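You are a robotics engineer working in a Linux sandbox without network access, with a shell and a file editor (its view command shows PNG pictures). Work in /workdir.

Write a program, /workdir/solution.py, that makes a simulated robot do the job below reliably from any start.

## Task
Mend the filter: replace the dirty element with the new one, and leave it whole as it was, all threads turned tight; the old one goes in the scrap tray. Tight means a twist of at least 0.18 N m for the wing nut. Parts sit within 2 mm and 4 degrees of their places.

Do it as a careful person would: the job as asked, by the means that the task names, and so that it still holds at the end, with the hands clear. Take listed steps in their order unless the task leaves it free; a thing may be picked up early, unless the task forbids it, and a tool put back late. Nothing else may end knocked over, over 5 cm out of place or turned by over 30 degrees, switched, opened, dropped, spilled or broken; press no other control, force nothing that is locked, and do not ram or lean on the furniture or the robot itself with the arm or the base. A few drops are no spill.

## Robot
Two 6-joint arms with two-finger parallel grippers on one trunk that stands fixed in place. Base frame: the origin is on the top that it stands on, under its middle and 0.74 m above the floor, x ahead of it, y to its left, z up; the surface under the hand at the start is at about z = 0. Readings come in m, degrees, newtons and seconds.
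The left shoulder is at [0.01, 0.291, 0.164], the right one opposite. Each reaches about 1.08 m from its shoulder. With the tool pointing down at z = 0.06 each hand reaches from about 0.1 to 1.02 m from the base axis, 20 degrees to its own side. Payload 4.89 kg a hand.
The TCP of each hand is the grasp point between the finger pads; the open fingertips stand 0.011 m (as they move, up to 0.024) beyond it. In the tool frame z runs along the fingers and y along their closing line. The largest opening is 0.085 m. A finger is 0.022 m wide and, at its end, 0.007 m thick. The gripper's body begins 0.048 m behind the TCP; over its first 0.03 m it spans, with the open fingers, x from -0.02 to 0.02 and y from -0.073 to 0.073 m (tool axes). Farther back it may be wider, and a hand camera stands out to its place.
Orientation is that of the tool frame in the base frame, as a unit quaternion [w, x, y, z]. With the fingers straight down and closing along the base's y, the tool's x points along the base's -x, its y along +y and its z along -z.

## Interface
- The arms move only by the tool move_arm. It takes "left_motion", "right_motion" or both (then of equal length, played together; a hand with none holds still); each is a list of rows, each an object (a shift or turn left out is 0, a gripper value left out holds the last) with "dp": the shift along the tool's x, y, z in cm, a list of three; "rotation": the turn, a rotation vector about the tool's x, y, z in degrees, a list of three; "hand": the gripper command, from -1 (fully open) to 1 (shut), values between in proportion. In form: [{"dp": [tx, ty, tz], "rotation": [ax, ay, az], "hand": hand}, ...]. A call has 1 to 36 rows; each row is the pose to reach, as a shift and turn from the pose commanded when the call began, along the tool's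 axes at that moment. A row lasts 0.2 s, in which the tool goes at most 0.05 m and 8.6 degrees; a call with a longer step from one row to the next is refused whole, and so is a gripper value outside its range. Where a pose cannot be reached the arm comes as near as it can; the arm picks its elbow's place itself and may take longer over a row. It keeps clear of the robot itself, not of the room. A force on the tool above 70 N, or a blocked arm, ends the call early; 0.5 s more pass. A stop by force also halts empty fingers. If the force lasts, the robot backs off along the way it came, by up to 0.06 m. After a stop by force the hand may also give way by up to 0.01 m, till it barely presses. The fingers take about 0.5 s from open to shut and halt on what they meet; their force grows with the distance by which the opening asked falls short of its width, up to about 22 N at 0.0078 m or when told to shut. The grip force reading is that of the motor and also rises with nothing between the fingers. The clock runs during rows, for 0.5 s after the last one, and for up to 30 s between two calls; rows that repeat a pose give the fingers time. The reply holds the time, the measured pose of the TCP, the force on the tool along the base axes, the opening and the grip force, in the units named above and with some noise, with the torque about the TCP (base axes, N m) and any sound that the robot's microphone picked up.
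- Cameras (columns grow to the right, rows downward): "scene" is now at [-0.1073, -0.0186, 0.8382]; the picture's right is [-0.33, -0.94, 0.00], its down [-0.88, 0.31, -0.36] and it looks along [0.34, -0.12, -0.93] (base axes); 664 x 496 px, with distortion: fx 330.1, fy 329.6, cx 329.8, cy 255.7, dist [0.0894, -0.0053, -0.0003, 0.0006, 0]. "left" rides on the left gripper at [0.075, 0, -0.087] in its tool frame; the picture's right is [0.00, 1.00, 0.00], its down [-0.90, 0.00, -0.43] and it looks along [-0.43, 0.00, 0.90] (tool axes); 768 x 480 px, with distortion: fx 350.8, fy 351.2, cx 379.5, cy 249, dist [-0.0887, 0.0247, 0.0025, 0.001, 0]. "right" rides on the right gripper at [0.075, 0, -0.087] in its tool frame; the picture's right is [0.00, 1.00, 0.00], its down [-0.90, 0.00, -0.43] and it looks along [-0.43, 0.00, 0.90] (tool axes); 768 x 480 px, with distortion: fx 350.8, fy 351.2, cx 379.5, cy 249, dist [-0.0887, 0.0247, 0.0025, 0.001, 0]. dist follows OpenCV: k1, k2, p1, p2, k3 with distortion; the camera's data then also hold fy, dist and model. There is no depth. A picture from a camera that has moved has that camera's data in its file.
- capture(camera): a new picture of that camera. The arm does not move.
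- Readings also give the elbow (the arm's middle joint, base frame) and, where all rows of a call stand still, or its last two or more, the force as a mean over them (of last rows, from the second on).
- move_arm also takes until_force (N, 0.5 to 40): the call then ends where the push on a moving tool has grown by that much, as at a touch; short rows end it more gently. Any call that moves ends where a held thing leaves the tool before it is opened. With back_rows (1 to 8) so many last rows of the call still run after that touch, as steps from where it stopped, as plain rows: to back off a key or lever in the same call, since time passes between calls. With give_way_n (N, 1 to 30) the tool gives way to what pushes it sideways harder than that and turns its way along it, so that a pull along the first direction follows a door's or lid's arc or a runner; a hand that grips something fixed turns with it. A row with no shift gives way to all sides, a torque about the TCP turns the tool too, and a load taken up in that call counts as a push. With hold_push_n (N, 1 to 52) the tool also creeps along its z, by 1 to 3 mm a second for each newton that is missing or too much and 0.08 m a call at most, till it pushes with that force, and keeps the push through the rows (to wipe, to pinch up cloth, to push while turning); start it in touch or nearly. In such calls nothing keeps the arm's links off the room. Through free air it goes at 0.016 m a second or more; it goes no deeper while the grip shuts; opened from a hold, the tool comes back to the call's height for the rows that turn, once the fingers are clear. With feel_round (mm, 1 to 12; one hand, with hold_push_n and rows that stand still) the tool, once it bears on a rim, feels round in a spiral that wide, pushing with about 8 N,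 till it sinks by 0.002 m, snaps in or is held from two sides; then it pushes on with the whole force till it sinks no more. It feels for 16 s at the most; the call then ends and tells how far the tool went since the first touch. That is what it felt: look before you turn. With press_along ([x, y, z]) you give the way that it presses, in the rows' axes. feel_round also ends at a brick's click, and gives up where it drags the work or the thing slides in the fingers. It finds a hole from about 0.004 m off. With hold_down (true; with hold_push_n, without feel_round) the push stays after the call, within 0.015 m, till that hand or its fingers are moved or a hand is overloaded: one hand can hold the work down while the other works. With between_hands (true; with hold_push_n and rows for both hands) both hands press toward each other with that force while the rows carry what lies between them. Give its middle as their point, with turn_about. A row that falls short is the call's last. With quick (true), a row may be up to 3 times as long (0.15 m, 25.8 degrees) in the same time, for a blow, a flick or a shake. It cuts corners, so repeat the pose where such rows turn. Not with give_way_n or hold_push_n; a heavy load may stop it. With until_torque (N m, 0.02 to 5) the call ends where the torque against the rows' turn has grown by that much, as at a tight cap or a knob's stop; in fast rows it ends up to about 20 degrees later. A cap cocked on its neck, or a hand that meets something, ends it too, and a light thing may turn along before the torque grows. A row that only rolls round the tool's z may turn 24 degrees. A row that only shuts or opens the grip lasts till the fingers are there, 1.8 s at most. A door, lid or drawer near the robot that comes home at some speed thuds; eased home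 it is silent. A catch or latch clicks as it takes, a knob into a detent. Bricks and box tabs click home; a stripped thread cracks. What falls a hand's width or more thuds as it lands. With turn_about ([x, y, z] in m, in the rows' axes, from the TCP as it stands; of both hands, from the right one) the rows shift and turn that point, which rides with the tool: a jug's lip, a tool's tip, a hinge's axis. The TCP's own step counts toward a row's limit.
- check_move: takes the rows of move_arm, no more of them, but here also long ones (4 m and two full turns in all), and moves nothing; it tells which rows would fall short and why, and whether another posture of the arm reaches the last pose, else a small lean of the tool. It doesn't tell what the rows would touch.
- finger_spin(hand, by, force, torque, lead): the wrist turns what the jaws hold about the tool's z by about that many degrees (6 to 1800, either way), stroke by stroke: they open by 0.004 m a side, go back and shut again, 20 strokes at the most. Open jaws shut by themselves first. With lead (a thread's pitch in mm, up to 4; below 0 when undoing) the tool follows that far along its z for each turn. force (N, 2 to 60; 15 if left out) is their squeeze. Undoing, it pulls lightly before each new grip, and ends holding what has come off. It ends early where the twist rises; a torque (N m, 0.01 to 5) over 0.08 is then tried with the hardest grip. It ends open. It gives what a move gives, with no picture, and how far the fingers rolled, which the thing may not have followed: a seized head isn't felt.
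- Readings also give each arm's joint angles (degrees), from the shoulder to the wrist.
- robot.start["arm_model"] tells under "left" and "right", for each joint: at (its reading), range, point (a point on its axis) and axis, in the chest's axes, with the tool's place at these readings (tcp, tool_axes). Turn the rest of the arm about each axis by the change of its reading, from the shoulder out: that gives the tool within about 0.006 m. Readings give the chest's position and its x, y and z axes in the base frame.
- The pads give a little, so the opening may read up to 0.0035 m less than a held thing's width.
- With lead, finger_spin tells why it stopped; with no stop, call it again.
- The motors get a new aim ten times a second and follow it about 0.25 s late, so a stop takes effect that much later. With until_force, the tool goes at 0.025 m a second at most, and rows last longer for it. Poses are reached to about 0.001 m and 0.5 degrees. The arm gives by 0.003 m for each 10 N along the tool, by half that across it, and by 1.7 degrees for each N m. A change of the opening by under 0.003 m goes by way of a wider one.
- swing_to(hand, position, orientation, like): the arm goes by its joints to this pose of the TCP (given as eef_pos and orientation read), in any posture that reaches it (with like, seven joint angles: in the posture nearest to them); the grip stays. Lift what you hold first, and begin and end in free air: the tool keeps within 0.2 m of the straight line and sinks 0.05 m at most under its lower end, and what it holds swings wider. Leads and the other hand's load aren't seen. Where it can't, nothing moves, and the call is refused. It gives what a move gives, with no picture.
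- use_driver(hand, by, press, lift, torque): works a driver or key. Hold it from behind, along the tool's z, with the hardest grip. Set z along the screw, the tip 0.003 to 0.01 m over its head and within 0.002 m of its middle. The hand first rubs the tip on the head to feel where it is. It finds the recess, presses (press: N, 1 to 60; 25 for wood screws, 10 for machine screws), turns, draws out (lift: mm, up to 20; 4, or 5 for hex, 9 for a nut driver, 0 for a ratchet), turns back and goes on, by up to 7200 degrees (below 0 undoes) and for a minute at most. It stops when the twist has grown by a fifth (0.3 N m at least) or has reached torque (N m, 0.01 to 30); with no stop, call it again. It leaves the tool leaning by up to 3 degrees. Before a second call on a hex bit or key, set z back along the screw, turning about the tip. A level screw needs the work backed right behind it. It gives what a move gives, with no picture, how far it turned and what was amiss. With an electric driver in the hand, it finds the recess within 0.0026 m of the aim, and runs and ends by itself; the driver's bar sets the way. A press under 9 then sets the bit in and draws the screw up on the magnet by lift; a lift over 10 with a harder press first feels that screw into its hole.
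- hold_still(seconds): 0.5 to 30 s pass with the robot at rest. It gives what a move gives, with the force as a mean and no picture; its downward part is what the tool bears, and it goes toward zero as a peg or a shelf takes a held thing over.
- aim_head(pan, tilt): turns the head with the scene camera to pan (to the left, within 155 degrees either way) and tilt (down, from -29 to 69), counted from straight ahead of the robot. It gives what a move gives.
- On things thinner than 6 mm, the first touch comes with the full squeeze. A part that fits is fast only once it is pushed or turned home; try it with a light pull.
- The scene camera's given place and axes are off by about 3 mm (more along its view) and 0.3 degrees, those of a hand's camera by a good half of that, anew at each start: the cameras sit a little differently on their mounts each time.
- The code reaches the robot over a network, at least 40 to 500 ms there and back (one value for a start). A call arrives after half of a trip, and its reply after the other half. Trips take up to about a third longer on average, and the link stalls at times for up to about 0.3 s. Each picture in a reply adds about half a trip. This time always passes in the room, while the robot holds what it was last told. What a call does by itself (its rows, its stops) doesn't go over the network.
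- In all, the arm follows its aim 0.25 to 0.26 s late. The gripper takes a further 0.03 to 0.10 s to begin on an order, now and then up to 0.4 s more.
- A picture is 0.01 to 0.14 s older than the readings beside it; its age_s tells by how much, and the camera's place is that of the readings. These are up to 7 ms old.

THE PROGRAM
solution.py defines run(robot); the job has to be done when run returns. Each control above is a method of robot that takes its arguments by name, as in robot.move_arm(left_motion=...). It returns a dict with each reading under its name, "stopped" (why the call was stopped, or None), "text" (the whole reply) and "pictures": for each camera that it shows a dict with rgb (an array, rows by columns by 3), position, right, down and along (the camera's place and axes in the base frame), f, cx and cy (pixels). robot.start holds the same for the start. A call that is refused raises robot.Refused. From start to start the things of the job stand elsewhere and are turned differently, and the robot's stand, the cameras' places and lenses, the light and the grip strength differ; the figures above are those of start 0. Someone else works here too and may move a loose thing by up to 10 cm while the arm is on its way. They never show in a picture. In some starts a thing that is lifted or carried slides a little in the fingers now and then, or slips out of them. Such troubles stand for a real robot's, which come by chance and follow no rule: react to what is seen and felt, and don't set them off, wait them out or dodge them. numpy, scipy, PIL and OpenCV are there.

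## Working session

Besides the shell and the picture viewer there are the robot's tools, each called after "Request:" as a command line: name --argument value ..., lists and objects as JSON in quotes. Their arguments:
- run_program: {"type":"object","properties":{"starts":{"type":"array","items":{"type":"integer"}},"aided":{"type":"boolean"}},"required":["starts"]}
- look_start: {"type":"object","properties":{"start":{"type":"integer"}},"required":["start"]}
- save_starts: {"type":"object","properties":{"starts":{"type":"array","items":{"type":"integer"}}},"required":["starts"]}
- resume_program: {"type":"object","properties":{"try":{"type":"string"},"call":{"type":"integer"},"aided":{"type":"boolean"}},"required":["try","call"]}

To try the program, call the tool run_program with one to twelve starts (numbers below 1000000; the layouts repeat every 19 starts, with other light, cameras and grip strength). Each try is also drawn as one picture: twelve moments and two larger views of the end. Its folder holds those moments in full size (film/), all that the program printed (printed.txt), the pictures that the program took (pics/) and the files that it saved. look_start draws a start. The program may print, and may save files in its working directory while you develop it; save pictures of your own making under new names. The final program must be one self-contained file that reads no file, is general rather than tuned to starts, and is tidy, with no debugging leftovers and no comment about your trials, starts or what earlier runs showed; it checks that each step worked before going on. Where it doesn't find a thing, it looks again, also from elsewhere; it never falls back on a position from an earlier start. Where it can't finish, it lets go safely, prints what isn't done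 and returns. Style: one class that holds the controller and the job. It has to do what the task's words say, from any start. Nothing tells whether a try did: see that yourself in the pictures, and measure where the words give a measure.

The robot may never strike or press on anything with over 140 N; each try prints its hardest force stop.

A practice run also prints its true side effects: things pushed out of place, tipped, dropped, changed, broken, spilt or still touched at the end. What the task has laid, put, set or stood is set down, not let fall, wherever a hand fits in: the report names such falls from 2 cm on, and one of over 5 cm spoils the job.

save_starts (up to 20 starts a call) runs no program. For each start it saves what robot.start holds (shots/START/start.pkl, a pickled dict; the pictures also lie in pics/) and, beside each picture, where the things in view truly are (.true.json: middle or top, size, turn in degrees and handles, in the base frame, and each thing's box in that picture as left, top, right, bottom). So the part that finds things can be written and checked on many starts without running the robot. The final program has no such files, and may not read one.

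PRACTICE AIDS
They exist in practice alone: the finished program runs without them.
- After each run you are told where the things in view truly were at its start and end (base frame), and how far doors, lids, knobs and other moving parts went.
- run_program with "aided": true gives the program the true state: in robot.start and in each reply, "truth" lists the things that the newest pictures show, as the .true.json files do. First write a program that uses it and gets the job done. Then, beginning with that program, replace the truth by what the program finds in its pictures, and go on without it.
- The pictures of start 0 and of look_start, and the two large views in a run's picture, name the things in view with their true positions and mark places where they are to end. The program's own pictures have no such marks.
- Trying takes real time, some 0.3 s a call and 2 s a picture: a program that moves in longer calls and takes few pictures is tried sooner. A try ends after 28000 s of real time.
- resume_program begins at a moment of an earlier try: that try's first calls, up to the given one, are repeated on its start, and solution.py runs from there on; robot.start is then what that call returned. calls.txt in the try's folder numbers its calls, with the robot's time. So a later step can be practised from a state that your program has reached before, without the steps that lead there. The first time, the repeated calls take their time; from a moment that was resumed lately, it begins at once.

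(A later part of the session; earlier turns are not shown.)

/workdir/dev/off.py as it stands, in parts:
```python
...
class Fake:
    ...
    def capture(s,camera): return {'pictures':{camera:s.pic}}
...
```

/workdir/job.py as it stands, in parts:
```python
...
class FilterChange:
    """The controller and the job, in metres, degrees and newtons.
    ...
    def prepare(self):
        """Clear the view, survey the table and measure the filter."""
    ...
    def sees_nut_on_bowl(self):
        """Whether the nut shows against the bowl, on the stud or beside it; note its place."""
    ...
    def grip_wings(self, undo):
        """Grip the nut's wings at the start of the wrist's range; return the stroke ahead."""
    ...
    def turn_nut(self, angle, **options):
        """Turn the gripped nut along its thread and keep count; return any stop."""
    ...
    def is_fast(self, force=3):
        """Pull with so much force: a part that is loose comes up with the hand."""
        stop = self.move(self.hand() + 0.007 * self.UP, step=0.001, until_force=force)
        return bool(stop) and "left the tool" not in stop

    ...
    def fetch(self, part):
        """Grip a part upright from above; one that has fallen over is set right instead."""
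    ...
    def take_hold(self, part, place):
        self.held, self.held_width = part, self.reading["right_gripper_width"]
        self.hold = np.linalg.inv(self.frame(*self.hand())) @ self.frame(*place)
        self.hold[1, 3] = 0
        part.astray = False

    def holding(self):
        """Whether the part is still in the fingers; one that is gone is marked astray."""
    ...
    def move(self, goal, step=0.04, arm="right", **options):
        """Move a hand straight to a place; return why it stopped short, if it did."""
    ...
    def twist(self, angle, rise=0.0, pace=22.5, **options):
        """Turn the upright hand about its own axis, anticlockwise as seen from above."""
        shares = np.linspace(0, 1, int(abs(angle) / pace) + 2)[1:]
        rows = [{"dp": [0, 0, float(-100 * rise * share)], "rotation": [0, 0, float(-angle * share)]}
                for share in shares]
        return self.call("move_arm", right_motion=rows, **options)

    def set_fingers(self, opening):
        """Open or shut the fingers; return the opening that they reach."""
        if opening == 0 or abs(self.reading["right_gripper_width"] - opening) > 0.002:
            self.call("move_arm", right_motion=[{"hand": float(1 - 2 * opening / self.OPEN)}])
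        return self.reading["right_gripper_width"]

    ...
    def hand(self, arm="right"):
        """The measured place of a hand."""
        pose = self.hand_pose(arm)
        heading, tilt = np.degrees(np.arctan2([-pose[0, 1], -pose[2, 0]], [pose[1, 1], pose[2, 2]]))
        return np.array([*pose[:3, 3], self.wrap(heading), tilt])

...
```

Request:
run_program --starts '[14,3]' --aided true

```text
start 14: the program ran to its end; ended at 341 s after 246 calls; force stops 0; side effects: of nut is still touched; picture: runs/022_start14/film.png
truly, at the start (base frame, m): new element middle [0.277, 0.167, 0.023], turned -150.0 degrees; filter bowl middle [0.185, 0.0, 0.06], turned -90.0 degrees; wing nut middle [0.185, 0.0, 0.101], turned -90.0 degrees; scrap tray top [0.217, -0.158, 0.004], turned -77.0 degrees; leaflet middle [0.474, -0.085, 0.133], turned -80.0 degrees; scrap tray middle [0.217, -0.158, 0.013], turned -77.0 degrees
truly, at the end (base frame, m): new element middle [0.277, 0.167, 0.023], turned -150.0 degrees; filter bowl middle [0.185, 0.0, 0.06], turned -90.0 degrees; wing nut middle [0.185, 0.0, 0.109], turned -50.0 degrees; scrap tray top [0.217, -0.158, 0.004], turned -77.0 degrees; scrap tray middle [0.217, -0.158, 0.013], turned -77.0 degrees; leaflet middle [0.474, -0.085, 0.133], turned -80.0 degrees
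1347 -43 0] w0.0046 [0.6, 0.5, 0.2] -0.52  
  fast True [0.1848 0.0001 0.1347 -43 0] w0.0046 [-0.3, 0.7, 0.2] -0.54 (right hand): the force on the tool changed 
  tw [0.1852 -0.0001 0.1348 -38 0] w0.0068 [-0.3, 0.7, 0.3] -0.68 (right hand): the torque grew by the amount 
  fast True [0.1852 -0.0001 0.1348 -37 0] w0.0037 [-0.2, 0.7, 0.5] 0.0 (right hand): the force on the tool changed 
  tw [0.1852 -0.0001 0.1347 -17 0] w0.0037 [0.5, -1.0, 0.1] -0.02  
  fast False [0.1853 -0.0001 0.1419 -17 0] w0.0037 [0.1, 0.9, 0.6] 0.01  
  drop from [0.1850 -0.0003 0.1447 130 -0] w0.0037 [0.0, 0.3, -1.2] -0.05  
5 [1.85013532e-01 1.84261135e-05 1.09250000e-01 4.20000000e+01
 0.00000000e+00] [([0.185, 0.0, 0.109], -50.0, 0)]
  grip [0.1851 0.0000 0.1350 -49 0] w0.0046 [-0.2, 0.7, 0.3] -0.44  
  tw [0.1851 -0.0001 0.1350 -48 0] w0.0046 [0.2, 0.2, 0.7] -0.52 (right hand): the torque grew by the amount 
  tw [0.1853 -0.0002 0.1350 -43 0] w0.0061 [0.2, 0.6, 0.0] -0.61 (right hand): the torque grew by the amount 
  tw [0.1854 -0.0004 0.1350 -39 0] w0.0076 [-0.3, 0.2, 0.0] -0.61 (right hand): the torque grew by the amount 
  fast True [0.1854 -0.0004 0.1350 -40 0] w0.0076 [0.7, 0.7, 0.0] -0.65 (right hand): the force on the tool changed 
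  tw [0.1854 -0.0004 0.1354 -37 0] w0.0095 [-0.1, 0.3, 0.0] -0.68 (right hand): the torque grew by the amount 
  fast True [0.1853 -0.0003 0.1353 -37 0] w0.0088 [-0.6, 0.1, 0.0] -0.73 (right hand): the force on the tool changed 
  tw [0.1857 -0.0013 0.1354 -29 0] w0.0122 [-0.9, 1.0, 0.8] -0.69 (right hand): the torque grew by the amount 
  fast True [0.1857 -0.0012 0.1354 -30 0] w0.0119 [-1.0, 0.5, 0.7] -0.76 (right hand): the force on the tool changed 
  tw [0.1865 -0.0017 0.1353 -26 0] w0.0137 [-0.3, 0.6, 0.0] -0.7 (right hand): the torque grew by the amount 
  fast True [0.1865 -0.0017 0.1353 -27 0] w0.0135 [-1.0, -0.5, 0.0] -0.76 (right hand): the force on the tool changed 
  tw [0.1866 -0.0018 0.1353 -26 0] w0.0135 [-0.4, 0.0, -0.2] -0.7 (right hand): the torque grew by the amount 
  fast True [0.1866 -0.0019 0.1353 -27 0] w0.0133 [-0.9, -0.3, -0.5] -0.77 (right hand): the force on the tool changed 
  tw [0.1867 -0.0021 0.1353 -26 0] w0.0136 [-0.5, -0.3, -0.5] -0.74 (right hand): the torque grew by the amount 
  fast True [0.1868 -0.0023 0.1354 -27 0] w0.0131 [-0.8, 0.0, -0.6] -0.74 (right hand): the force on the tool changed 
  tw [0.1869 -0.0025 0.1354 -26 0] w0.0134 [-0.7, -1.0, -0.3] -0.73 (right hand): the torque grew by the amount

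start 3: the program ran to its end; ended at 418 s after 274 calls; force stops 0; side effects: of nut is still touched; picture: runs/022_start3/film.png
truly, at the start (base frame, m): new element middle [0.217, 0.259, 0.023], turned 114.0 degrees; filter bowl middle [0.235, 0.1, 0.06], turned -90.0 degrees; wing nut middle [0.235, 0.1, 0.101], turned -90.0 degrees; scrap tray top [0.224, -0.038, 0.004], turned -74.0 degrees; leaflet middle [0.525, 0.072, 0.133], turned -86.0 degrees; scrap tray middle [0.224, -0.038, 0.013], turned -74.0 degrees
truly, at the end (base frame, m): new element middle [0.217, 0.259, 0.023], turned 114.0 degrees; filter bowl middle [0.235, 0.1, 0.06], turned -90.0 degrees; wing nut middle [0.235, 0.1, 0.109], turned -60.0 degrees; scrap tray top [0.224, -0.038, 0.004], turned -74.0 degrees; scrap tray middle [0.224, -0.038, 0.013], turned -74.0 degrees; leaflet middle [0.525, 0.072, 0.133], turned -86.0 degrees
.2351 0.0999 0.1353 -49 0] w0.0042 [-0.7, -0.9, 0.0] -0.16 (right hand): the force on the tool changed 
  tw [0.2351 0.0998 0.1353 -49 0] w0.0042 [0.7, -0.9, 0.2] -0.12 (right hand): the torque grew by the amount 
  fast True [0.2352 0.0999 0.1354 -49 0] w0.0042 [0.1, 0.1, -0.6] -0.13 (right hand): the force on the tool changed 
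  tw [0.2352 0.0999 0.1354 -48 0] w0.0042 [-0.6, -0.3, -0.2] -0.23 (right hand): the torque grew by the amount 
  fast True [0.2352 0.0998 0.1354 -48 0] w0.0043 [0.6, 0.3, 0.4] -0.21 (right hand): the force on the tool changed 
  tw [0.2351 0.0999 0.1354 -48 0] w0.0046 [0.5, 0.1, 0.0] -0.24 (right hand): the torque grew by the amount 
lost
5 [ 0.23501467  0.10005134  0.10925    39.          0.        ] [([0.235, 0.1, 0.109], -49.0, 0)]
  grip [0.2351 0.1001 0.1346 -51 0] w0.0040 [-3.1, -0.2, -0.9] -0.02  
  tw [0.2350 0.1002 0.1346 -48 0] w0.0044 [-0.6, -0.8, -0.9] -0.28 (right hand): the torque grew by the amount 
  tw [0.2350 0.1000 0.1345 -48 0] w0.0044 [-0.7, -0.1, -0.8] -0.51 (right hand): the torque grew by the amount 
  tw [0.2351 0.0999 0.1345 -40 0] w0.0078 [-2.4, 0.1, 0.6] -0.65  
  fast True [0.2352 0.0999 0.1345 -40 0] w0.0074 [-0.6, 0.9, -0.4] -0.63 (right hand): the force on the tool changed 
  tw [0.2347 0.1004 0.1346 -29 0] w0.0119 [-0.5, -0.3, 0.2] -0.63 (right hand): the torque grew by the amount 
  fast True [0.2347 0.1003 0.1346 -30 0] w0.0117 [0.0, 0.5, -0.1] -0.73 (right hand): the force on the tool changed 
  tw [0.2353 0.0995 0.1346 -22 0] w0.0149 [-0.7, 0.7, -0.3] -0.72 (right hand): the torque grew by the amount 
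  fast True [0.2354 0.0995 0.1346 -23 0] w0.0148 [0.1, 0.8, 0.1] -0.81 (right hand): the force on the tool changed 
  tw [0.2354 0.0995 0.1345 -21 0] w0.0156 [-0.3, 0.4, 1.3] -0.74 (right hand): the torque grew by the amount 
  fast True [0.2354 0.0995 0.1346 -22 0] w0.0153 [-0.4, -0.2, -0.6] -0.77 (right hand): the force on the tool changed 
  tw [0.2355 0.0993 0.1345 -20 0] w0.0159 [0.3, -0.4, 1.0] -0.7 (right hand): the torque grew by the amount 
  fast True [0.2356 0.0993 0.1345 -21 0] w0.0159 [0.1, 0.5, -0.2] -0.8 (right hand): the force on the tool changed 
  tw [0.2357 0.0991 0.1345 -20 0] w0.0159 [-1.2, -0.3, 0.3] -0.74 (right hand): the torque grew by the amount 
  fast True [0.2357 0.0991 0.1345 -21 0] w0.0155 [-0.8, -0.3, -0.2] -0.86 (right hand): the force on the tool changed 
  tw [0.2359 0.0989 0.1342 -18 0] w0.0171 [0.7, -0.7, 0.2] -0.77 (right hand): the torque grew by the amount
```

```bash
cd /workdir && cat runs/022_start14/printed.txt | cut -c1-130; echo; head -50 runs/022_start3/printed.txt | cut -c1-130
```

```text
  off [0.1848 0.0002 0.1422 130 -0] w0.0040 [0.7, 0.4, 0.8] 0.02  
  drop from [0.1847 0.0002 0.1421 130 0] w0.0040 [0.0, 0.7, 0.2] -0.01  
0 [1.85013532e-01 1.84261135e-05 1.09250000e-01 4.20000000e+01
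 0.00000000e+00] [([0.185, 0.0, 0.109], -50.0, 0)]
  grip [0.1849 0.0000 0.1351 -48 0] w0.0042 [0.8, 1.4, 0.1] -0.03  
  fast True [0.1849 0.0000 0.1351 -48 0] w0.0042 [-0.3, 1.2, 0.2] 0.01 (right hand): the force on the tool changed 
  tw [0.1850 -0.0001 0.1351 -48 0] w0.0042 [0.4, -0.6, -0.7] -0.07 (right hand): the torque grew by the amount 
  fast True [0.1850 -0.0001 0.1351 -48 0] w0.0042 [-0.3, 0.6, -0.2] -0.12 (right hand): the force on the tool changed 
  tw [0.1851 -0.0002 0.1351 -48 0] w0.0042 [-0.6, -0.2, -0.2] -0.23 (right hand): the torque grew by the amount 
  fast True [0.1851 -0.0002 0.1351 -48 0] w0.0042 [-0.7, -0.6, 0.3] -0.13 (right hand): the force on the tool changed 
  tw [0.1851 -0.0002 0.1351 -48 0] w0.0043 [0.2, -0.7, -0.1] -0.22 (right hand): the torque grew by the amount 
  fast True [0.1852 -0.0002 0.1351 -48 0] w0.0041 [0.4, -0.5, -0.4] -0.12 (right hand): the force on the tool changed 
  tw [0.1852 -0.0002 0.1351 -48 0] w0.0041 [-0.4, -0.3, 0.6] -0.18 (right hand): the torque grew by the amount 
  fast True [0.1852 -0.0002 0.1351 -48 0] w0.0041 [0.6, 0.1, 0.3] -0.13 (right hand): the force on the tool changed 
  tw [0.1852 -0.0003 0.1351 -48 1] w0.0041 [0.0, -0.1, -0.7] -0.16 (right hand): the torque grew by the amount 
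  fast True [0.1852 -0.0003 0.1351 -48 1] w0.0041 [-0.8, -0.2, -0.4] -0.12 (right hand): the force on the tool changed 
  tw [0.1852 -0.0003 0.1351 -48 1] w0.0041 [-1.3, 0.1, -0.6] -0.19 (right hand): the torque grew by the amount 
lost
1 [1.85013532e-01 1.84261135e-05 1.09250000e-01 7.20000000e+01
 0.00000000e+00] [([0.185, 0.0, 0.109], -18.0, 0)]
  grip [0.1851 0.0001 0.1358 -18 -0] w0.0039 [-0.6, 2.5, -0.7] -0.02  
  tw [0.1851 0.0001 0.1358 -10 -0] w0.0039 [0.4, 1.2, -0.3] -0.04  
  tw [0.1851 0.0001 0.1358 -2 -0] w0.0039 [-0.1, 0.1, 0.5] -0.02  
  tw [0.1851 0.0000 0.1359 6 0] w0.0039 [-0.3, -0.6, 0.0] 0.02  
  fast False [0.1849 -0.0000 0.1419 6 0] w0.0039 [0.4, -0.5, -0.8] 0.0  
  drop from [0.1858 -0.0011 0.1428 130 -0] w0.0039 [-0.3, 0.3, -0.1] -0.03  
2 [1.85013532e-01 1.84261135e-05 1.09250000e-01 4.50000000e+01
 0.00000000e+00] [([0.185, 0.0, 0.109], 131.0, 0)]
  grip [0.1854 -0.0006 0.1358 -46 0] w0.0043 [0.8, 1.9, 0.1] -0.32  
  fast True [0.1854 -0.0006 0.1358 -46 0] w0.0043 [-0.1, 0.2, 1.7] -0.28 (right hand): the force on the tool changed 
  tw [0.1854 -0.0005 0.1358 -46 0] w0.0043 [1.0, 1.1, 0.4] -0.23 (right hand): the torque grew by the amount 
  fast True [0.1854 -0.0005 0.1358 -46 -0] w0.0040 [0.0, 0.0, 0.2] -0.25 (right hand): the force on the tool changed 
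  tw [0.1854 -0.0005 0.1358 -46 -0] w0.0040 [0.8, 0.5, -0.2] -0.23 (right hand): the torque grew by the amount 
  fast True [0.1855 -0.0005 0.1358 -46 0] w0.0040 [-0.1, -0.1, -0.8] -0.1 (right hand): the force on the tool changed 
  tw [0.1855 -0.0006 0.1358 -46 0] w0.0040 [-1.0, 0.7, 0.2] -0.22 (right hand): the torque grew by the amount 
  fast True [0.1855 -0.0006 0.1358 -46 0] w0.0040 [0.2, -0.7, -0.1] -0.14 (right hand): the force on the tool changed 
  tw [0.1856 -0.0006 0.1358 -46 0] w0.0040 [0.7, -0.7, 0.2] -0.14 (right hand): the torque grew by the amount 
  fast True [0.1856 -0.0006 0.1358 -46 0] w0.0040 [-0.8, 0.1, -0.3] -0.09 (right hand): the force on the tool changed 
  tw [0.1856 -0.0007 0.1358 -46 0] w0.0040 [0.3, 0.1, 0.0] -0.11 (right hand): the torque grew by the amount 
  fast True [0.1856 -0.0007 0.1358 -46 0] w0.0040 [0.5, 0.3, -0.2] -0.14 (right hand): the force on the tool changed 
  tw [0.1858 -0.0008 0.1361 -46 0] w0.0040 [0.0, 0.1, -0.1] -0.18 (right hand): the torque grew by the amount 
lost
3 [1.85013532e-01 1.84261135e-05 1.09250000e-01 4.20000000e+01
 0.00000000e+00] [([0.185, 0.0, 0.109], 133.0, 0)]
  grip [0.1851 -0.0002 0.1352 -48 -0] w0.0040 [-0.3, -0.2, 0.5] 0.02  
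  tw [0.1851 -0.0002 0.1352 -46 -0] w0.0044 [-0.1, 0.1, 0.0] -0.29 (right hand): the torque grew by the amount 
  tw [0.1851 -0.0002 0.1352 -45 0] w0.0044 [-0.3, 0.7, 0.3] -0.52 (right hand): the torque grew by the amount 
  tw [0.1852 -0.0004 0.1353 -41 0] w0.0064 [0.2, -0.1, 0.1] -0.61 (right hand): the torque grew by the amount 
  fast True [0.1852 -0.0004 0.1353 -41 0] w0.0062 [-1.4, 1.1, 0.0] -0.63 (right hand): the force on the tool changed 
  tw [0.1856 -0.0007 0.1350 -32 0] w0.0099 [-0.5, 0.3, -0.5] -0.62 (right hand): the torque grew by the amount 
  fast True [0.1855 -0.0006 0.1350 -33 -0] w0.0096 [-1.4, 0.6, 0.5] -0.75 (right hand): the force on the tool changed 
  tw [0.1859 -0.0011 0.1350 -26 0] w0.0124 [-1.0, -0.6, 0.0] -0.68 (right hand): the torque grew by the amount 
  fast True [0.1859 -0.0010 0.1350 -26 0] w0.0120 [-1.0, 0.7, 0.5] -0.64 (right hand): the force on the tool changed 
  tw [0.1863 -0.0013 0.1350 -27 0] w0.0120 [-1.1, 0.2, -0.2] -0.66 (right hand): the torque grew by the amount 
  fast True [0.1863 -0.0014 0.1350 -27 -0] w0.0115 [-0.6, -0.5, 0.0] -0.65 (right hand): the force on the tool changed 
  tw [0.1863 -0.0013 0.1350 -28 -0] w0.0115 [-0.1, 0.2, 0.2] -0.67 (right hand): the torque grew by the amount 
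  fast True [0.1863 -0.0013 0.1350 -28 -0] w0.0110 [-0.6, -0.9, 0.6] -0.85 (right hand): the force on the tool changed 
  tw [0.1863 -0.0014 0.1350 -21 -0] w0.0143 [-0.3, 0.0, -0.2] -0.69 (right hand): the torque grew by the amount 
  fast True [0.1863 -0.0014 0.1350 -22 -0] w0.0140 [-1.8, 0.4, -0.3] -0.68 (right hand): the force on the tool changed 
  tw [0.1864 -0.0014 0.1350 -22 -0] w0.0140 [-1.4, 0.4, 0.0] -0.76 (right hand): the torque grew by the amount 
lost
4 [1.85013532e-01 1.84261135e-05 1.09250000e-01 4.80000000e+01
 0.00000000e+00] [([0.185, 0.0, 0.109], 134.0, 0)]
  grip [0.1848 0.0001 0.1347 -43 0] w0.0046 [0.6, 0.5, 0.2] -0.52  
  fast True [0.1848 0.0001 0.1347 -43 0] w0.0046 [-0.3, 0.7, 0.2] -0.54 (right hand): the force on the tool changed 
  tw [0.1852 -0.0001 0.1348 -38 0] w0.0068 [-0.3, 0.7, 0.3] -0.68 (right hand): the torque grew by the amount 
  fast True [0.1852 -0.0001 0.1348 -37 0] w0.0037 [-0.2, 0.7, 0.5] 0.0 (right hand): the force on the tool changed 
  tw [0.1852 -0.0001 0.1347 -17 0] w0.0037 [0.5, -1.0, 0.1] -0.02  
  fast False [0.1853 -0.0001 0.1419 -17 0] w0.0037 [0.1, 0.9, 0.6] 0.01  
  drop from [0.1850 -0.0003 0.1447 130 -0] w0.0037 [0.0, 0.3, -1.2] -0.05  
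5 [1.85013532e-01 1.84261135e-05 1.09250000e-01 4.20000000e+01
 0.00000000e+00] [([0.185, 0.0, 0.109], -50.0, 0)]
  grip [0.1851 0.0000 0.1350 -49 0] w0.0046 [-0.2, 0.7, 0.3] -0.44  
  tw [0.1851 -0.0001 0.1350 -48 0] w0.0046 [0.2, 0.2, 0.7] -0.52 (right hand): the torque grew by the amount 
  tw [0.1853 -0.0002 0.1350 -43 0] w0.0061 [0.2, 0.6, 0.0] -0.61 (right hand): the torque grew by the amount 
  tw [0.1854 -0.0004 0.1350 -39 0] w0.0076 [-0.3, 0.2, 0.0] -0.61 (right hand): the torque grew by the amount 
  fast True [0.1854 -0.0004 0.1350 -40 0] w0.0076 [0.7, 0.7, 0.0] -0.65 (right hand): the force on the tool changed 
  tw [0.1854 -0.0004 0.1354 -37 0] w0.0095 [-0.1, 0.3, 0.0] -0.68 (right hand): the torque grew by the amount 
  fast True [0.1853 -0.0003 0.1353 -37 0] w0.0088 [-0.6, 0.1, 0.0] -0.73 (right hand): the force on the tool changed 
  tw [0.1857 -0.0013 0.1354 -29 0] w0.0122 [-0.9, 1.0, 0.8] -0.69 (right hand): the torque grew by the amount 
  fast True [0.1857 -0.0012 0.1354 -30 0] w0.0119 [-1.0, 0.5, 0.7] -0.76 (right hand): the force on the tool changed 
  tw [0.1865 -0.0017 0.1353 -26 0] w0.0137 [-0.3, 0.6, 0.0] -0.7 (right hand): the torque grew by the amount 
  fast True [0.1865 -0.0017 0.1353 -27 0] w0.0135 [-1.0, -0.5, 0.0] -0.76 (right hand): the force on the tool changed 
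  tw [0.1866 -0.0018 0.1353 -26 0] w0.0135 [-0.4, 0.0, -0.2] -0.7 (right hand): the torque grew by the amount 
  fast True [0.1866 -0.0019 0.1353 -27 0] w0.0133 [-0.9, -0.3, -0.5] -0.77 (right hand): the force on the tool changed 
  tw [0.1867 -0.0021 0.1353 -26 0] w0.0136 [-0.5, -0.3, -0.5] -0.74 (right hand): the torque grew by the amount 
  fast True [0.1868 -0.0023 0.1354 -27 0] w0.0131 [-0.8, 0.0, -0.6] -0.74 (right hand): the force on the tool changed 
  tw [0.1869 -0.0025 0.1354 -26 0] w0.0134 [-0.7, -1.0, -0.3] -0.73 (right hand): the torque grew by the amount 

  off [0.2353 0.0997 0.1420 130 0] w0.0040 [0.0, -0.3, 0.7] 0.0  
  drop from [0.2342 0.0999 0.1428 130 0] w0.0040 [0.8, -0.4, 0.7] 0.01  
0 [ 0.23501467  0.10005134  0.10925    39.          0.        ] [([0.235, 0.1, 0.109], -50.0, 0)]
  grip [0.2348 0.0999 0.1356 -51 -0] w0.0040 [-0.1, 0.0, -0.6] -0.01  
  fast True [0.2349 0.0999 0.1356 -51 -0] w0.0040 [0.8, -0.1, 0.2] 0.01 (right hand): the force on the tool changed 
  tw [0.2347 0.1001 0.1356 -48 -0] w0.0044 [-1.0, 0.6, 0.1] -0.28 (right hand): the torque grew by the amount 
  fast True [0.2347 0.1001 0.1356 -49 -0] w0.0039 [-0.9, -0.5, -0.3] -0.13 (right hand): the force on the tool changed 
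  tw [0.2347 0.1000 0.1356 -48 -0] w0.0042 [-0.5, 0.9, -0.2] -0.32 (right hand): the torque grew by the amount 
  fast True [0.2347 0.1000 0.1356 -49 -0] w0.0040 [0.7, 0.4, 0.1] -0.13 (right hand): the force on the tool changed 
  tw [0.2347 0.1001 0.1356 -48 -0] w0.0040 [-0.1, 0.5, 0.2] -0.2 (right hand): the torque grew by the amount 
  fast True [0.2347 0.1001 0.1356 -49 -0] w0.0040 [-0.1, 0.0, 0.1] -0.1 (right hand): the force on the tool changed 
  tw [0.2348 0.1000 0.1356 -48 -0] w0.0040 [0.2, -0.2, 0.6] -0.2 (right hand): the torque grew by the amount 
  fast True [0.2348 0.1000 0.1356 -49 -0] w0.0040 [0.3, -0.1, 0.1] -0.09 (right hand): the force on the tool changed 
  tw [0.2346 0.1001 0.1356 -48 -0] w0.0040 [0.7, 0.8, 0.5] -0.17 (right hand): the torque grew by the amount 
  fast True [0.2346 0.1001 0.1356 -49 -0] w0.0040 [-0.1, -0.7, 0.2] -0.11 (right hand): the force on the tool changed 
  tw [0.2347 0.1001 0.1356 -48 -0] w0.0043 [0.5, -0.5, -0.1] -0.26 (right hand): the torque grew by the amount 
lost
1 [ 0.23501467  0.10005134  0.10925    39.          0.        ] [([0.235, 0.1, 0.109], -49.0, 0)]
  grip [0.2351 0.1002 0.1348 -51 -0] w0.0038 [-1.6, -0.5, 0.1] 0.02  
  tw [0.2351 0.1001 0.1348 -48 0] w0.0045 [0.3, 0.0, 0.6] -0.31 (right hand): the torque grew by the amount 
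  tw [0.2352 0.1001 0.1348 -48 0] w0.0045 [-0.6, -1.0, 0.3] -0.5 (right hand): the torque grew by the amount 
  tw [0.2354 0.0998 0.1350 -42 0] w0.0062 [0.0, 0.7, -0.8] -0.57 (right hand): the torque grew by the amount 
  fast True [0.2354 0.0998 0.1350 -43 0] w0.0062 [0.2, 0.5, 0.1] -0.6 (right hand): the force on the tool changed 
  tw [0.2358 0.0993 0.1349 -32 0] w0.0106 [-0.4, 0.8, 0.8] -0.58 (right hand): the torque grew by the amount 
  fast True [0.2358 0.0993 0.1349 -33 0] w0.0106 [-0.4, 0.2, 0.2] -0.68 (right hand): the force on the tool changed 
  tw [0.2359 0.0991 0.1348 -25 -0] w0.0140 [-0.1, -0.9, -0.2] -0.68 (right hand): the torque grew by the amount 
  fast True [0.2359 0.0990 0.1348 -26 -0] w0.0135 [-0.5, 0.5, -0.1] -0.81 (right hand): the force on the tool changed 
  tw [0.2357 0.0992 0.1348 -21 -0] w0.0156 [-0.5, -0.1, 0.0] -0.74 (right hand): the torque grew by the amount 
  fast True [0.2357 0.0991 0.1348 -22 -0] w0.0153 [-0.2, 0.2, -0.8] -0.82 (right hand): the force on the tool changed 
  tw [0.2359 0.0990 0.1347 -20 -0] w0.0164 [-0.1, 0.1, -0.7] -0.76 (right hand): the torque grew by the amount 
  fast True [0.2359 0.0989 0.1348 -21 0] w0.0159 [-1.2, 0.6, 0.3] -0.8 (right hand): the force on the tool changed 
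  tw [0.2357 0.0991 0.1347 -20 -0] w0.0164 [0.3, 0.3, 0.8] -0.74 (right hand): the torque grew by the amount 
  fast True [0.2357 0.0991 0.1348 -21 -0] w0.0159 [-0.4, -0.4, -0.5] -0.84 (right hand): the force on the tool changed 
  tw [0.2359 0.0989 0.1347 -20 -0] w0.0162 [0.0, -0.5, 0.9] -0.75 (right hand): the torque grew by the amount 
lost
2 [ 0.23501467  0.10005134  0.10925    39.          0.        ] [([0.235, 0.1, 0.109], -49.0, 0)]
  grip [0.2354 0.0996 0.1355 -51 -0] w0.0037 [0.0, 1.5, 0.9] 0.0  
  fast True [0.2354 0.0996 0.1355 -51 -0] w0.0037 [0.2, 0.0, 1.0] -0.02 (right hand): the force on the tool changed 
  tw [0.2354 0.0998 0.1355 -48 -0] w0.0042 [0.3, -0.5, -0.4] -0.22 (right hand): the torque grew by the amount 
  fast True [0.2354 0.0997 0.1355 -48 -0] w0.0040 [-0.3, 0.1, -0.2] -0.24 (right hand): the force on the tool changed 
  tw [0.2354 0.0997 0.1355 -48 -0] w0.0047 [0.7, -0.3, 1.3] -0.27 (right hand): the torque grew by the amount 
  fast True [0.2354 0.0997 0.1355 -48 -0] w0.0038 [-0.1, 0.1, 0.0] -0.24 (right hand): the force on the tool changed 
  tw [0.2355 0.0996 0.1355 -48 -0] w0.0044 [0.5, -0.1, -0.8] -0.34 (right hand): the torque grew by the amount 
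  fast True [0.2355 0.0996 0.1355 -48 -0] w0.0042 [0.1, 0.2, -0.4] -0.29 (right hand): the force on the tool changed 
  tw [0.2355 0.0995 0.1355 -48 -0] w0.0046 [-0.1, -0.9, -0.2] -0.3 (right hand): the torque grew by the amount 
  fast True [0.2355 0.0995 0.1355 -48 -0] w0.0041 [-0.8, -0.9, 0.1] -0.26 (right hand): the force on the tool changed 
  tw [0.2356 0.0994 0.1355 -48 -0] w0.0043 [-0.4, 0.4, -0.1] -0.32 (right hand): the torque grew by the amount 
  fast True [0.2356 0.0995 0.1355 -48 -0] w0.0040 [0.6, 0.0, 0.7] -0.28 (right hand): the force on the tool changed 
  tw [0.2356 0.0995 0.1355 -48 -1] w0.0046 [-0.1, 0.5, -0.3] -0.33 (right hand): the torque grew by the amount 
lost
```

```bash
cd /workdir && cat > dev/x2.py <<'EOF'

def run(robot):
    j=FilterChange(robot)
    def p(tag):
        r=j.reading; h=j.hand(); print('  %s [%.4f %.0f] w%.4f'%(tag,*h[2:4],r['right_gripper_width']),r['right_ft_force'][2],r['right_ft_torque'][2],(r['stopped'] or '')[31:45],r.get('heard') or '')
    j.prepare(); j.fetch(j.nut); p('off')
    for k,mode in enumerate(['pull','in20','in40','in90','pull','in20','in40','in90']):
        if j.holding():
            j.move([*j.base.place[:2],0.1425,130,0],step=0.002,until_force=3)
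            j.set_fingers(0.055); j.held=None
        j.nut.astray=True; j.nut.place[2]=0.109
        if not j.sees_nut_on_bowl(): print('not on bowl'); return
        tr=[o for o in j.robot.capture(camera='right').get('truth',[]) if o['name']=='wing nut']; print(mode,[(o['centre'],o['yaw'],o['tilt']) for o in tr])
        s=j.grip_wings(False); p('grip')
        f=j.is_fast(); p('fast %s'%f)
        if mode=='pull':
            for F in (5,8,12,20):
                if f: f=j.is_fast(F); p('fast%d %s'%(F,f))
        elif f:
            a=int(mode[2:]); j.turn_nut(-a); p('in'); j.turn_nut(a+30,pace=12,until_torque=0.15); p('out'); f=j.is_fast(); p('fast %s'%f)
        if not f:
            j.take_hold(j.nut, j.hand() + (0, 0, -j.WING_GRIP, 90, 0))
            j.twist(130-j.hand()[3])
EOF
cat job.py dev/x2.py > solution.py
```

```text
(no output)
```

Request:
run_program --starts '[14,3]' --aided true

```text
start 14: the program ran to its end; ended at 345 s after 256 calls; force stops 0; side effects: of nut is still touched; picture: runs/023_start14/film.png
truly, at the start (base frame, m): new element middle [0.277, 0.167, 0.023], turned -150.0 degrees; filter bowl middle [0.185, 0.0, 0.06], turned -90.0 degrees; wing nut middle [0.185, 0.0, 0.101], turned -90.0 degrees; scrap tray top [0.217, -0.158, 0.004], turned -77.0 degrees; leaflet middle [0.474, -0.085, 0.133], turned -80.0 degrees; scrap tray middle [0.217, -0.158, 0.013], turned -77.0 degrees
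truly, at the end (base frame, m): new element middle [0.277, 0.167, 0.023], turned -150.0 degrees; filter bowl middle [0.185, 0.0, 0.06], turned -90.0 degrees; wing nut middle [0.185, 0.0, 0.116], turned 130.0 degrees; scrap tray top [0.217, -0.158, 0.004], turned -77.0 degrees; scrap tray middle [0.217, -0.158, 0.013], turned -77.0 degrees; leaflet middle [0.474, -0.085, 0.133], turned -80.0 degrees
  off [0.1416 130] w0.0039 0.2 -0.04  
pull [([0.185, 0.0, 0.109], 130.0, 0)]
  grip [0.1352 132] w0.0039 0.1 0.0  
  fast True [0.1352 132] w0.0039 0.1 0.0 the force on t 
  fast5 True [0.1352 132] w0.0039 0.2 -0.01 the force on t 
  fast8 False [0.1414 132] w0.0039 0.2 0.0  
in20 [([0.185, 0.0, 0.109], 130.0, 0)]
  grip [0.1350 131] w0.0043 -0.8 -0.39  
  fast True [0.1350 131] w0.0043 0.3 -0.39 the force on t 
  in [0.1349 112] w0.0039 0.4 0.04  
  out [0.1350 162] w0.0039 0.8 0.02  
  fast False [0.1425 162] w0.0039 0.0 -0.01  
in40 [([0.185, 0.0, 0.109], 130.0, 0)]
  grip [0.1357 132] w0.0040 0.3 0.0  
  fast True [0.1357 132] w0.0040 0.7 -0.02 the force on t 
  in [0.1356 92] w0.0040 1.6 0.06  
  out [0.1360 162] w0.0040 0.2 -0.01  
  fast False [0.1428 162] w0.0040 -0.3 0.02  
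in90 [([0.185, 0.0, 0.109], 130.0, 0)]
  grip [0.1349 132] w0.0042 0.6 -0.06  
  fast True [0.1350 132] w0.0042 0.6 -0.01 the force on t 
  in [0.1346 42] w0.0042 0.3 0.06  
  out [0.1349 162] w0.0042 2.5 0.01  
  fast False [0.1421 162] w0.0042 -1.7 0.02  
pull [([0.185, 0.0, 0.109], 130.0, 0)]
  grip [0.1350 132] w0.0042 -0.3 -0.02  
  fast True [0.1350 132] w0.0042 0.5 -0.02 the force on t 
  fast5 True [0.1350 132] w0.0042 0.1 -0.02 the force on t 
  fast8 True [0.1352 132] w0.0042 0.8 -0.01 the force on t 
  fast12 False [0.1422 132] w0.0042 -0.8 0.0  
in20 [([0.185, 0.0, 0.109], 130.0, 0)]
  grip [0.1358 131] w0.0043 -0.3 -0.51  
  fast True [0.1358 131] w0.0043 0.9 -0.49 the force on t 
  in [0.1358 112] w0.0038 0.4 0.02  
  out [0.1357 162] w0.0038 0.6 0.03  
  fast False [0.1428 162] w0.0038 0.1 0.0  
in40 [([0.185, 0.0, 0.109], 130.0, 0)]
  grip [0.1350 132] w0.0039 0.1 0.03  
  fast True [0.1350 132] w0.0039 -1.1 -0.07 the force on t 
  in [0.1348 92] w0.0039 -1.0 0.02  
  out [0.1350 162] w0.0039 0.7 0.01  
  fast False [0.1411 162] w0.0039 -0.2 0.0  
in90 [([0.185, 0.0, 0.109], 130.0, 0)]
  grip [0.1350 132] w0.0038 0.4 0.0  
  fast True [0.1350 132] w0.0038 -0.2 0.02 the force on t 
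  in [0.1347 42] w0.0038 -0.1 0.05  
  out [0.1350 162] w0.0038 0.0 0.02  
  fast False [0.1416 162] w0.0038 0.2 -0.04

start 3: the program ran to its end; ended at 392 s after 248 calls; force stops 0; side effects: of nut is still touched; picture: runs/023_start3/film.png
truly, at the start (base frame, m): new element middle [0.217, 0.259, 0.023], turned 114.0 degrees; filter bowl middle [0.235, 0.1, 0.06], turned -90.0 degrees; wing nut middle [0.235, 0.1, 0.101], turned -90.0 degrees; scrap tray top [0.224, -0.038, 0.004], turned -74.0 degrees; leaflet middle [0.525, 0.072, 0.133], turned -86.0 degrees; scrap tray middle [0.224, -0.038, 0.013], turned -74.0 degrees
truly, at the end (base frame, m): new element middle [0.217, 0.259, 0.023], turned 114.0 degrees; filter bowl middle [0.235, 0.1, 0.06], turned -90.0 degrees; wing nut middle [0.235, 0.099, 0.117], turned -50.0 degrees; scrap tray top [0.224, -0.038, 0.004], turned -74.0 degrees; scrap tray middle [0.224, -0.038, 0.013], turned -74.0 degrees; leaflet middle [0.525, 0.072, 0.133], turned -86.0 degrees
  off [0.1415 130] w0.0040 0.1 0.05  
pull [([0.235, 0.1, 0.109], -50.0, 0)]
  grip [0.1352 129] w0.0042 -0.3 0.0  
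  fast True [0.1352 129] w0.0042 0.1 0.02 the force on t 
  fast5 True [0.1352 129] w0.0042 0.6 0.05 the force on t 
  fast8 False [0.1421 129] w0.0042 -0.3 -0.01  
in20 [([0.235, 0.1, 0.109], -50.0, 0)]
  grip [0.1348 129] w0.0037 0.4 0.02  
  fast True [0.1348 129] w0.0037 -0.7 0.01 the force on t 
  in [0.1348 109] w0.0037 1.2 0.0  
  out [0.1352 159] w0.0037 0.3 -0.01  
  fast False [0.1419 159] w0.0037 -0.1 0.0  
in40 [([0.235, 0.1, 0.109], -50.0, 0)]
  grip [0.1351 132] w0.0040 0.6 -0.02  
  fast True [0.1351 132] w0.0040 1.0 -0.03 the force on t 
  in [0.1349 92] w0.0040 0.3 0.04  
  out [0.1362 162] w0.0040 0.9 -0.02  
  fast False [0.1430 162] w0.0040 -1.0 -0.02  
in90 [([0.235, 0.1, 0.109], -50.0, 0)]
  grip [0.1362 129] w0.0041 0.2 -0.01  
  fast True [0.1362 129] w0.0041 -0.5 -0.04 the force on t 
  in [0.1359 39] w0.0041 0.1 0.0  
  out [0.1365 159] w0.0041 1.0 0.04  
  fast True [0.1365 159] w0.0041 1.6 0.01 the force on t 
pull [([0.235, 0.1, 0.109], -21.0, 0)]
  grip [0.1348 -21] w0.0039 0.0 -0.01  
  fast False [0.1417 -21] w0.0039 0.6 -0.03  
in20 [([0.235, 0.1, 0.109], 130.0, 0)]
  grip [0.1354 129] w0.0040 -0.3 0.01  
  fast True [0.1354 129] w0.0040 0.4 0.02 the force on t 
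  in [0.1353 109] w0.0040 -0.4 0.02  
  out [0.1360 159] w0.0040 -0.7 0.0  
  fast False [0.1424 159] w0.0040 -0.1 0.03  
in40 [([0.235, 0.1, 0.109], 130.0, 0)]
  grip [0.1352 129] w0.0040 0.6 0.03  
  fast True [0.1352 129] w0.0040 -0.2 0.05 the force on t 
  in [0.1350 89] w0.0040 2.4 0.05  
  out [0.1351 159] w0.0040 5.8 -0.01  
  fast True [0.1352 159] w0.0040 0.3 -0.02 the force on t 
in90 [([0.235, 0.1, 0.109], 159.0, 0)]
  grip [0.1352 -21] w0.0042 1.0 -0.01  
  fast False [0.1429 -21] w0.0042 -0.3 0.02
```

```bash
cd /workdir && head -30 runs/023_start14/printed.txt | cut -c1-130; echo; head -30 runs/023_start3/printed.txt | cut -c1-130
```

```text
  off [0.1416 130] w0.0039 0.2 -0.04  
pull [([0.185, 0.0, 0.109], 130.0, 0)]
  grip [0.1352 132] w0.0039 0.1 0.0  
  fast True [0.1352 132] w0.0039 0.1 0.0 the force on t 
  fast5 True [0.1352 132] w0.0039 0.2 -0.01 the force on t 
  fast8 False [0.1414 132] w0.0039 0.2 0.0  
in20 [([0.185, 0.0, 0.109], 130.0, 0)]
  grip [0.1350 131] w0.0043 -0.8 -0.39  
  fast True [0.1350 131] w0.0043 0.3 -0.39 the force on t 
  in [0.1349 112] w0.0039 0.4 0.04  
  out [0.1350 162] w0.0039 0.8 0.02  
  fast False [0.1425 162] w0.0039 0.0 -0.01  
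in40 [([0.185, 0.0, 0.109], 130.0, 0)]
  grip [0.1357 132] w0.0040 0.3 0.0  
  fast True [0.1357 132] w0.0040 0.7 -0.02 the force on t 
  in [0.1356 92] w0.0040 1.6 0.06  
  out [0.1360 162] w0.0040 0.2 -0.01  
  fast False [0.1428 162] w0.0040 -0.3 0.02  
in90 [([0.185, 0.0, 0.109], 130.0, 0)]
  grip [0.1349 132] w0.0042 0.6 -0.06  
  fast True [0.1350 132] w0.0042 0.6 -0.01 the force on t 
  in [0.1346 42] w0.0042 0.3 0.06  
  out [0.1349 162] w0.0042 2.5 0.01  
  fast False [0.1421 162] w0.0042 -1.7 0.02  
pull [([0.185, 0.0, 0.109], 130.0, 0)]
  grip [0.1350 132] w0.0042 -0.3 -0.02  
  fast True [0.1350 132] w0.0042 0.5 -0.02 the force on t 
  fast5 True [0.1350 132] w0.0042 0.1 -0.02 the force on t 
  fast8 True [0.1352 132] w0.0042 0.8 -0.01 the force on t 
  fast12 False [0.1422 132] w0.0042 -0.8 0.0  

  off [0.1415 130] w0.0040 0.1 0.05  
pull [([0.235, 0.1, 0.109], -50.0, 0)]
  grip [0.1352 129] w0.0042 -0.3 0.0  
  fast True [0.1352 129] w0.0042 0.1 0.02 the force on t 
  fast5 True [0.1352 129] w0.0042 0.6 0.05 the force on t 
  fast8 False [0.1421 129] w0.0042 -0.3 -0.01  
in20 [([0.235, 0.1, 0.109], -50.0, 0)]
  grip [0.1348 129] w0.0037 0.4 0.02  
  fast True [0.1348 129] w0.0037 -0.7 0.01 the force on t 
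  in [0.1348 109] w0.0037 1.2 0.0  
  out [0.1352 159] w0.0037 0.3 -0.01  
  fast False [0.1419 159] w0.0037 -0.1 0.0  
in40 [([0.235, 0.1, 0.109], -50.0, 0)]
  grip [0.1351 132] w0.0040 0.6 -0.02  
  fast True [0.1351 132] w0.0040 1.0 -0.03 the force on t 
  in [0.1349 92] w0.0040 0.3 0.04  
  out [0.1362 162] w0.0040 0.9 -0.02  
  fast False [0.1430 162] w0.0040 -1.0 -0.02  
in90 [([0.235, 0.1, 0.109], -50.0, 0)]
  grip [0.1362 129] w0.0041 0.2 -0.01  
  fast True [0.1362 129] w0.0041 -0.5 -0.04 the force on t 
  in [0.1359 39] w0.0041 0.1 0.0  
  out [0.1365 159] w0.0041 1.0 0.04  
  fast True [0.1365 159] w0.0041 1.6 0.01 the force on t 
pull [([0.235, 0.1, 0.109], -21.0, 0)]
  grip [0.1348 -21] w0.0039 0.0 -0.01  
  fast False [0.1417 -21] w0.0039 0.6 -0.03  
in20 [([0.235, 0.1, 0.109], 130.0, 0)]
  grip [0.1354 129] w0.0040 -0.3 0.01  
  fast True [0.1354 129] w0.0040 0.4 0.02 the force on t 
```

```bash
cd /workdir && grep -n "" runs/020_start14/log.txt | grep -v "best_heading\|fit " | cut -c1-250 | tail -42; cat runs/020_start14/printed.txt; echo; grep -n "" runs/020_start12/log.txt | grep -v "best_heading\|fit " | cut -c1-250 | tail -32
```

```text
1343:    . check right hand would fall short: row 7, 8, 11, 12 (row 7: joint 3 at its end (1 is at the shoulder); short by 0.011 m and 25.0 degrees; no clear posture reaches the
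1344:    . check right hand would fall short: row 11, 12 (row 11: the arm would meet the other arm; short by 0.016 m and 0.0 degrees; no clear posture reaches the last pose from
1345:    . check right hand would fall short: row 7, 8, 9, 10, 11, 12 (row 7: joint 3 at its end (1 is at the shoulder); short by 0.006 m and 14.0 degrees; no clear posture reac
1346:    . check right hand would fall short: row 7, 8, 9, 10, 11, 12 (row 7: joint 3 at its end (1 is at the shoulder); short by 0.007 m and 19.0 degrees; no clear posture reac
1347:    . check right hand would fall short: row 7, 8, 9, 10, 11, 12 (row 7: joint 3 at its end (1 is at the shoulder); short by 0.008 m and 22.0 degrees; no clear posture reac
1348:    . check right hand would fall short: row 7, 8, 9, 10, 11, 12 (row 7: joint 3 at its end (1 is at the shoulder); short by 0.009 m and 25.0 degrees; no clear posture reac
1349:    . check right hand would fall short: row 7, 8, 9, 10, 11, 12 (row 7: joint 3 at its end (1 is at the shoulder); short by 0.008 m and 28.0 degrees; no clear posture reac
1350:    . check right hand would fall short: row 7, 8, 9, 10, 11, 12 (row 7: joint 3 at its end (1 is at the shoulder); short by 0.008 m and 31.0 degrees; no clear posture reac
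1351:    . check right hand would fall short: row 7, 8, 9, 10, 11, 12 (row 7: joint 3 at its end (1 is at the shoulder); short by 0.008 m and 33.0 degrees; no clear posture reac
1352:    . check right hand would fall short: row 7, 8, 10, 11, 12 (row 7: joint 3 at its end (1 is at the shoulder); short by 0.008 m and 34.0 degrees; no clear posture reaches
1353:    . check right hand would fall short: row 7, 9, 10, 11, 12 (row 7: joint 3 at its end (1 is at the shoulder); short by 0.007 m and 28.0 degrees; no clear posture reaches
1354:    . check right hand would fall short: row 8, 9, 10, 11, 12 (row 8: joint 6 at its end (1 is at the shoulder); short by 0.001 m and 51.0 degrees; no clear posture reaches
1355:    . check right hand would fall short: row 7, 8, 9, 10, 11, 12 (row 7: joint 3 at its end (1 is at the shoulder); short by 0.019 m and 22.0 degrees; no clear posture reac
1356:    . check right hand would fall short: row 7, 8, 9, 10, 11, 12 (row 7: joint 3 at its end (1 is at the shoulder); short by 0.02 m and 24.0 degrees; no clear posture reach
1357:    . check right hand would fall short: row 7, 8, 9, 10, 11, 12 (row 7: joint 3 at its end (1 is at the shoulder); short by 0.02 m and 27.0 degrees; no clear posture reach
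1358:    . check right hand would fall short: row 7, 8, 9, 10, 11, 12 (row 7: joint 3 at its end (1 is at the shoulder); short by 0.02 m and 30.0 degrees; no clear posture reach
1359:    . check right hand would fall short: row 7, 8, 9, 10, 11, 12 (row 7: joint 3 at its end (1 is at the shoulder); short by 0.019 m and 31.0 degrees; another posture of th
1360:    . check right hand would fall short: row 7, 8 (row 7: joint 3 at its end (1 is at the shoulder); short by 0.018 m and 29.0 degrees; another posture of the arm reaches t
1361:    . #552 move t730.0 [0.3604 0.3160 0.1675 82 15] w0.0577 f29 F[-0.1, 0.2, -0.4] Tz0.00   
1362:    . #553 move t731.5 [0.3687 0.3132 0.1682 98 23] w0.0577 f28 F[0.5, -0.4, -1.2] Tz-0.03   
1363:    . #554 move t734.9 [0.4080 0.2993 0.1058 165 60] w0.0577 f28 F[0.9, 0.2, -0.6] Tz0.01   
1364:    > put_down [0.4093 0.3002 0.0403 165 60]
1365:     . #555 move t737.9 [0.4107 0.2999 0.0558 164 60] w0.0577 f28 F[0.6, 0.7, -0.7] Tz-0.01 {'until_force': 4}  
1366:     . #556 move t740.3 [0.4096 0.3006 0.0413 165 60] w0.0577 f29 F[-0.5, 0.4, 0.6] Tz-0.01 {'until_force': 3} stopped in row 10 (right hand): the force on the tool changed by as much as was asked; the commanded pose now  
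1367:     . #557 move t741.3 [0.4096 0.3006 0.0412 165 60] w0.0776 f0 F[-0.1, 0.3, 0.0] Tz0.02   
1368:     . #558 move t742.7 [0.4086 0.3005 0.1445 165 60] w0.0776 f0 F[0.3, 0.2, -0.1] Tz-0.01   
1369:    < put_down True
1370:   < set_aside True cpu4.2
1371:  < set_right None cpu4.6
1372: < fetch False cpu7.3
1373: > fetch bowl
1374:  > is_seated bowl
1375:   . #559 move t743.7 [0.4090 0.3008 0.1429 165 61] w0.0846 f0 F[0.3, 2.7, -10.3] Tz-0.19   
1376:   . #561 move t744.9 [0.4137 0.3012 0.1437 164 62] w0.0828 f0 F[6.1, 4.1, -30.2] Tz-0.04   
1377:   . #562 move t746.2 [0.4731 0.3431 0.1304 154 80] w0.0433 f0 F[81.0, -0.5, 27.1] Tz1.36  stopped in row 2 (right hand): the force on the tool passed its limit at 369 N (the readings are from after th 
1378:   ! is_seated RuntimeError('the arm was stopped in row 2 (right hand): the force on the tool passed its limit at 369 N (the readings are from after the stop); the commanded pose is now the measured one')
1379:  ! fetch RuntimeError('the arm was stopped in row 2 (right hand): the force on the tool passed its limit at 369 N (the readings are from after the stop); the commanded pose is now the measured one')
1380: ! bring RuntimeError('the arm was stopped in row 2 (right hand): the force on the tool passed its limit at 369 N (the readings are from after the stop); the commanded pose is now the measured one')
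1381:> withdraw 
1382: . #563 move t746.9 [0.4743 0.3584 0.0550 150 77] w0.0597 f0 F[0.2, -3.1, 1.7] Tz0.21  stopped in row 1 (right hand): the force on the tool passed its limit at 179 N (the readings are from after th 
1383:< withdraw None
1384:COUNTS {'LOST:wing nut': 8, 'study:wing nut': 2, 'LOST:bowl': 1, 'is_seated:bowl': 7, 'study:bowl': 7, 'pick:bowl': 4}
FAIL the arm was stopped in row 2 (right hand): the force on the tool passed its limit at 369 N (the readings are from after the stop); the commanded pose is now the measured one
The hand could not withdraw: row 1 steps farther than a row can; nothing moved.
{'LOST:wing nut': 8, 'study:wing nut': 2, 'LOST:bowl': 1, 'is_seated:bowl': 7, 'study:bowl': 7, 'pick:bowl': 4} pics 65

493:    self.is_seated(part)
494:    ~~~~~~~~~~~~~~^^^^^^
495:  File "solution.py", line 1088, in g
496:    try: r=fn(*a,**k)
497:           ~~^^^^^^^^
498:  File "solution.py", line 199, in is_seated
499:    blob = self.blob_at(part, self.look_at(seat), seat)
500:                              ~~~~~~~~~~~~^^^^^^
501:  File "solution.py", line 657, in look_at
502:    self.travel(self.choose([
503:    ~~~~~~~~~~~^^^^^^^^^^^^^^
504:        np.array([*self.apply(self.frame(*place[:2], height, heading), (beyond, 0, 0)), heading, 0])
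505:        ^^^^^^^^^^^^^^^^^^^^^^^^^^^^^^^^^^^^^^^^^^^^^^^^^^^^^^^^^^^^^^^^^^^^^^^^^^^^^^^^^^^^^^^^^^^^
506:        for heading in headings or self.headings(0)], self.OPEN))
507:        ^^^^^^^^^^^^^^^^^^^^^^^^^^^^^^^^^^^^^^^^^^^^^^^^^^^^^^^^^
508:  File "solution.py", line 926, in travel
509:    stop = self.move(place)
510:  File "solution.py", line 951, in move
511:    stop = self.call("move_arm", **{f"{arm}_motion": rows}, **options)
512:  File "solution.py", line 980, in call
513:    self.reading = getattr(self.robot, control)(**arguments)
514:                   ~~~~~~~~~~~~~~~~~~~~~~~~~~~~^^^^^^^^^^^^^
515:  File "solution.py", line 1065, in f
516:    r=getattr(s._r,name)(**kw); s.calls+=1
519:           ~~~~~~~~~~~~^^
522:Refused: row 1 steps farther than a row can; nothing moved
523:
524:COUNTS {'LOST:bowl': 1, 'is_seated:bowl': 4, 'study:bowl': 4}
```

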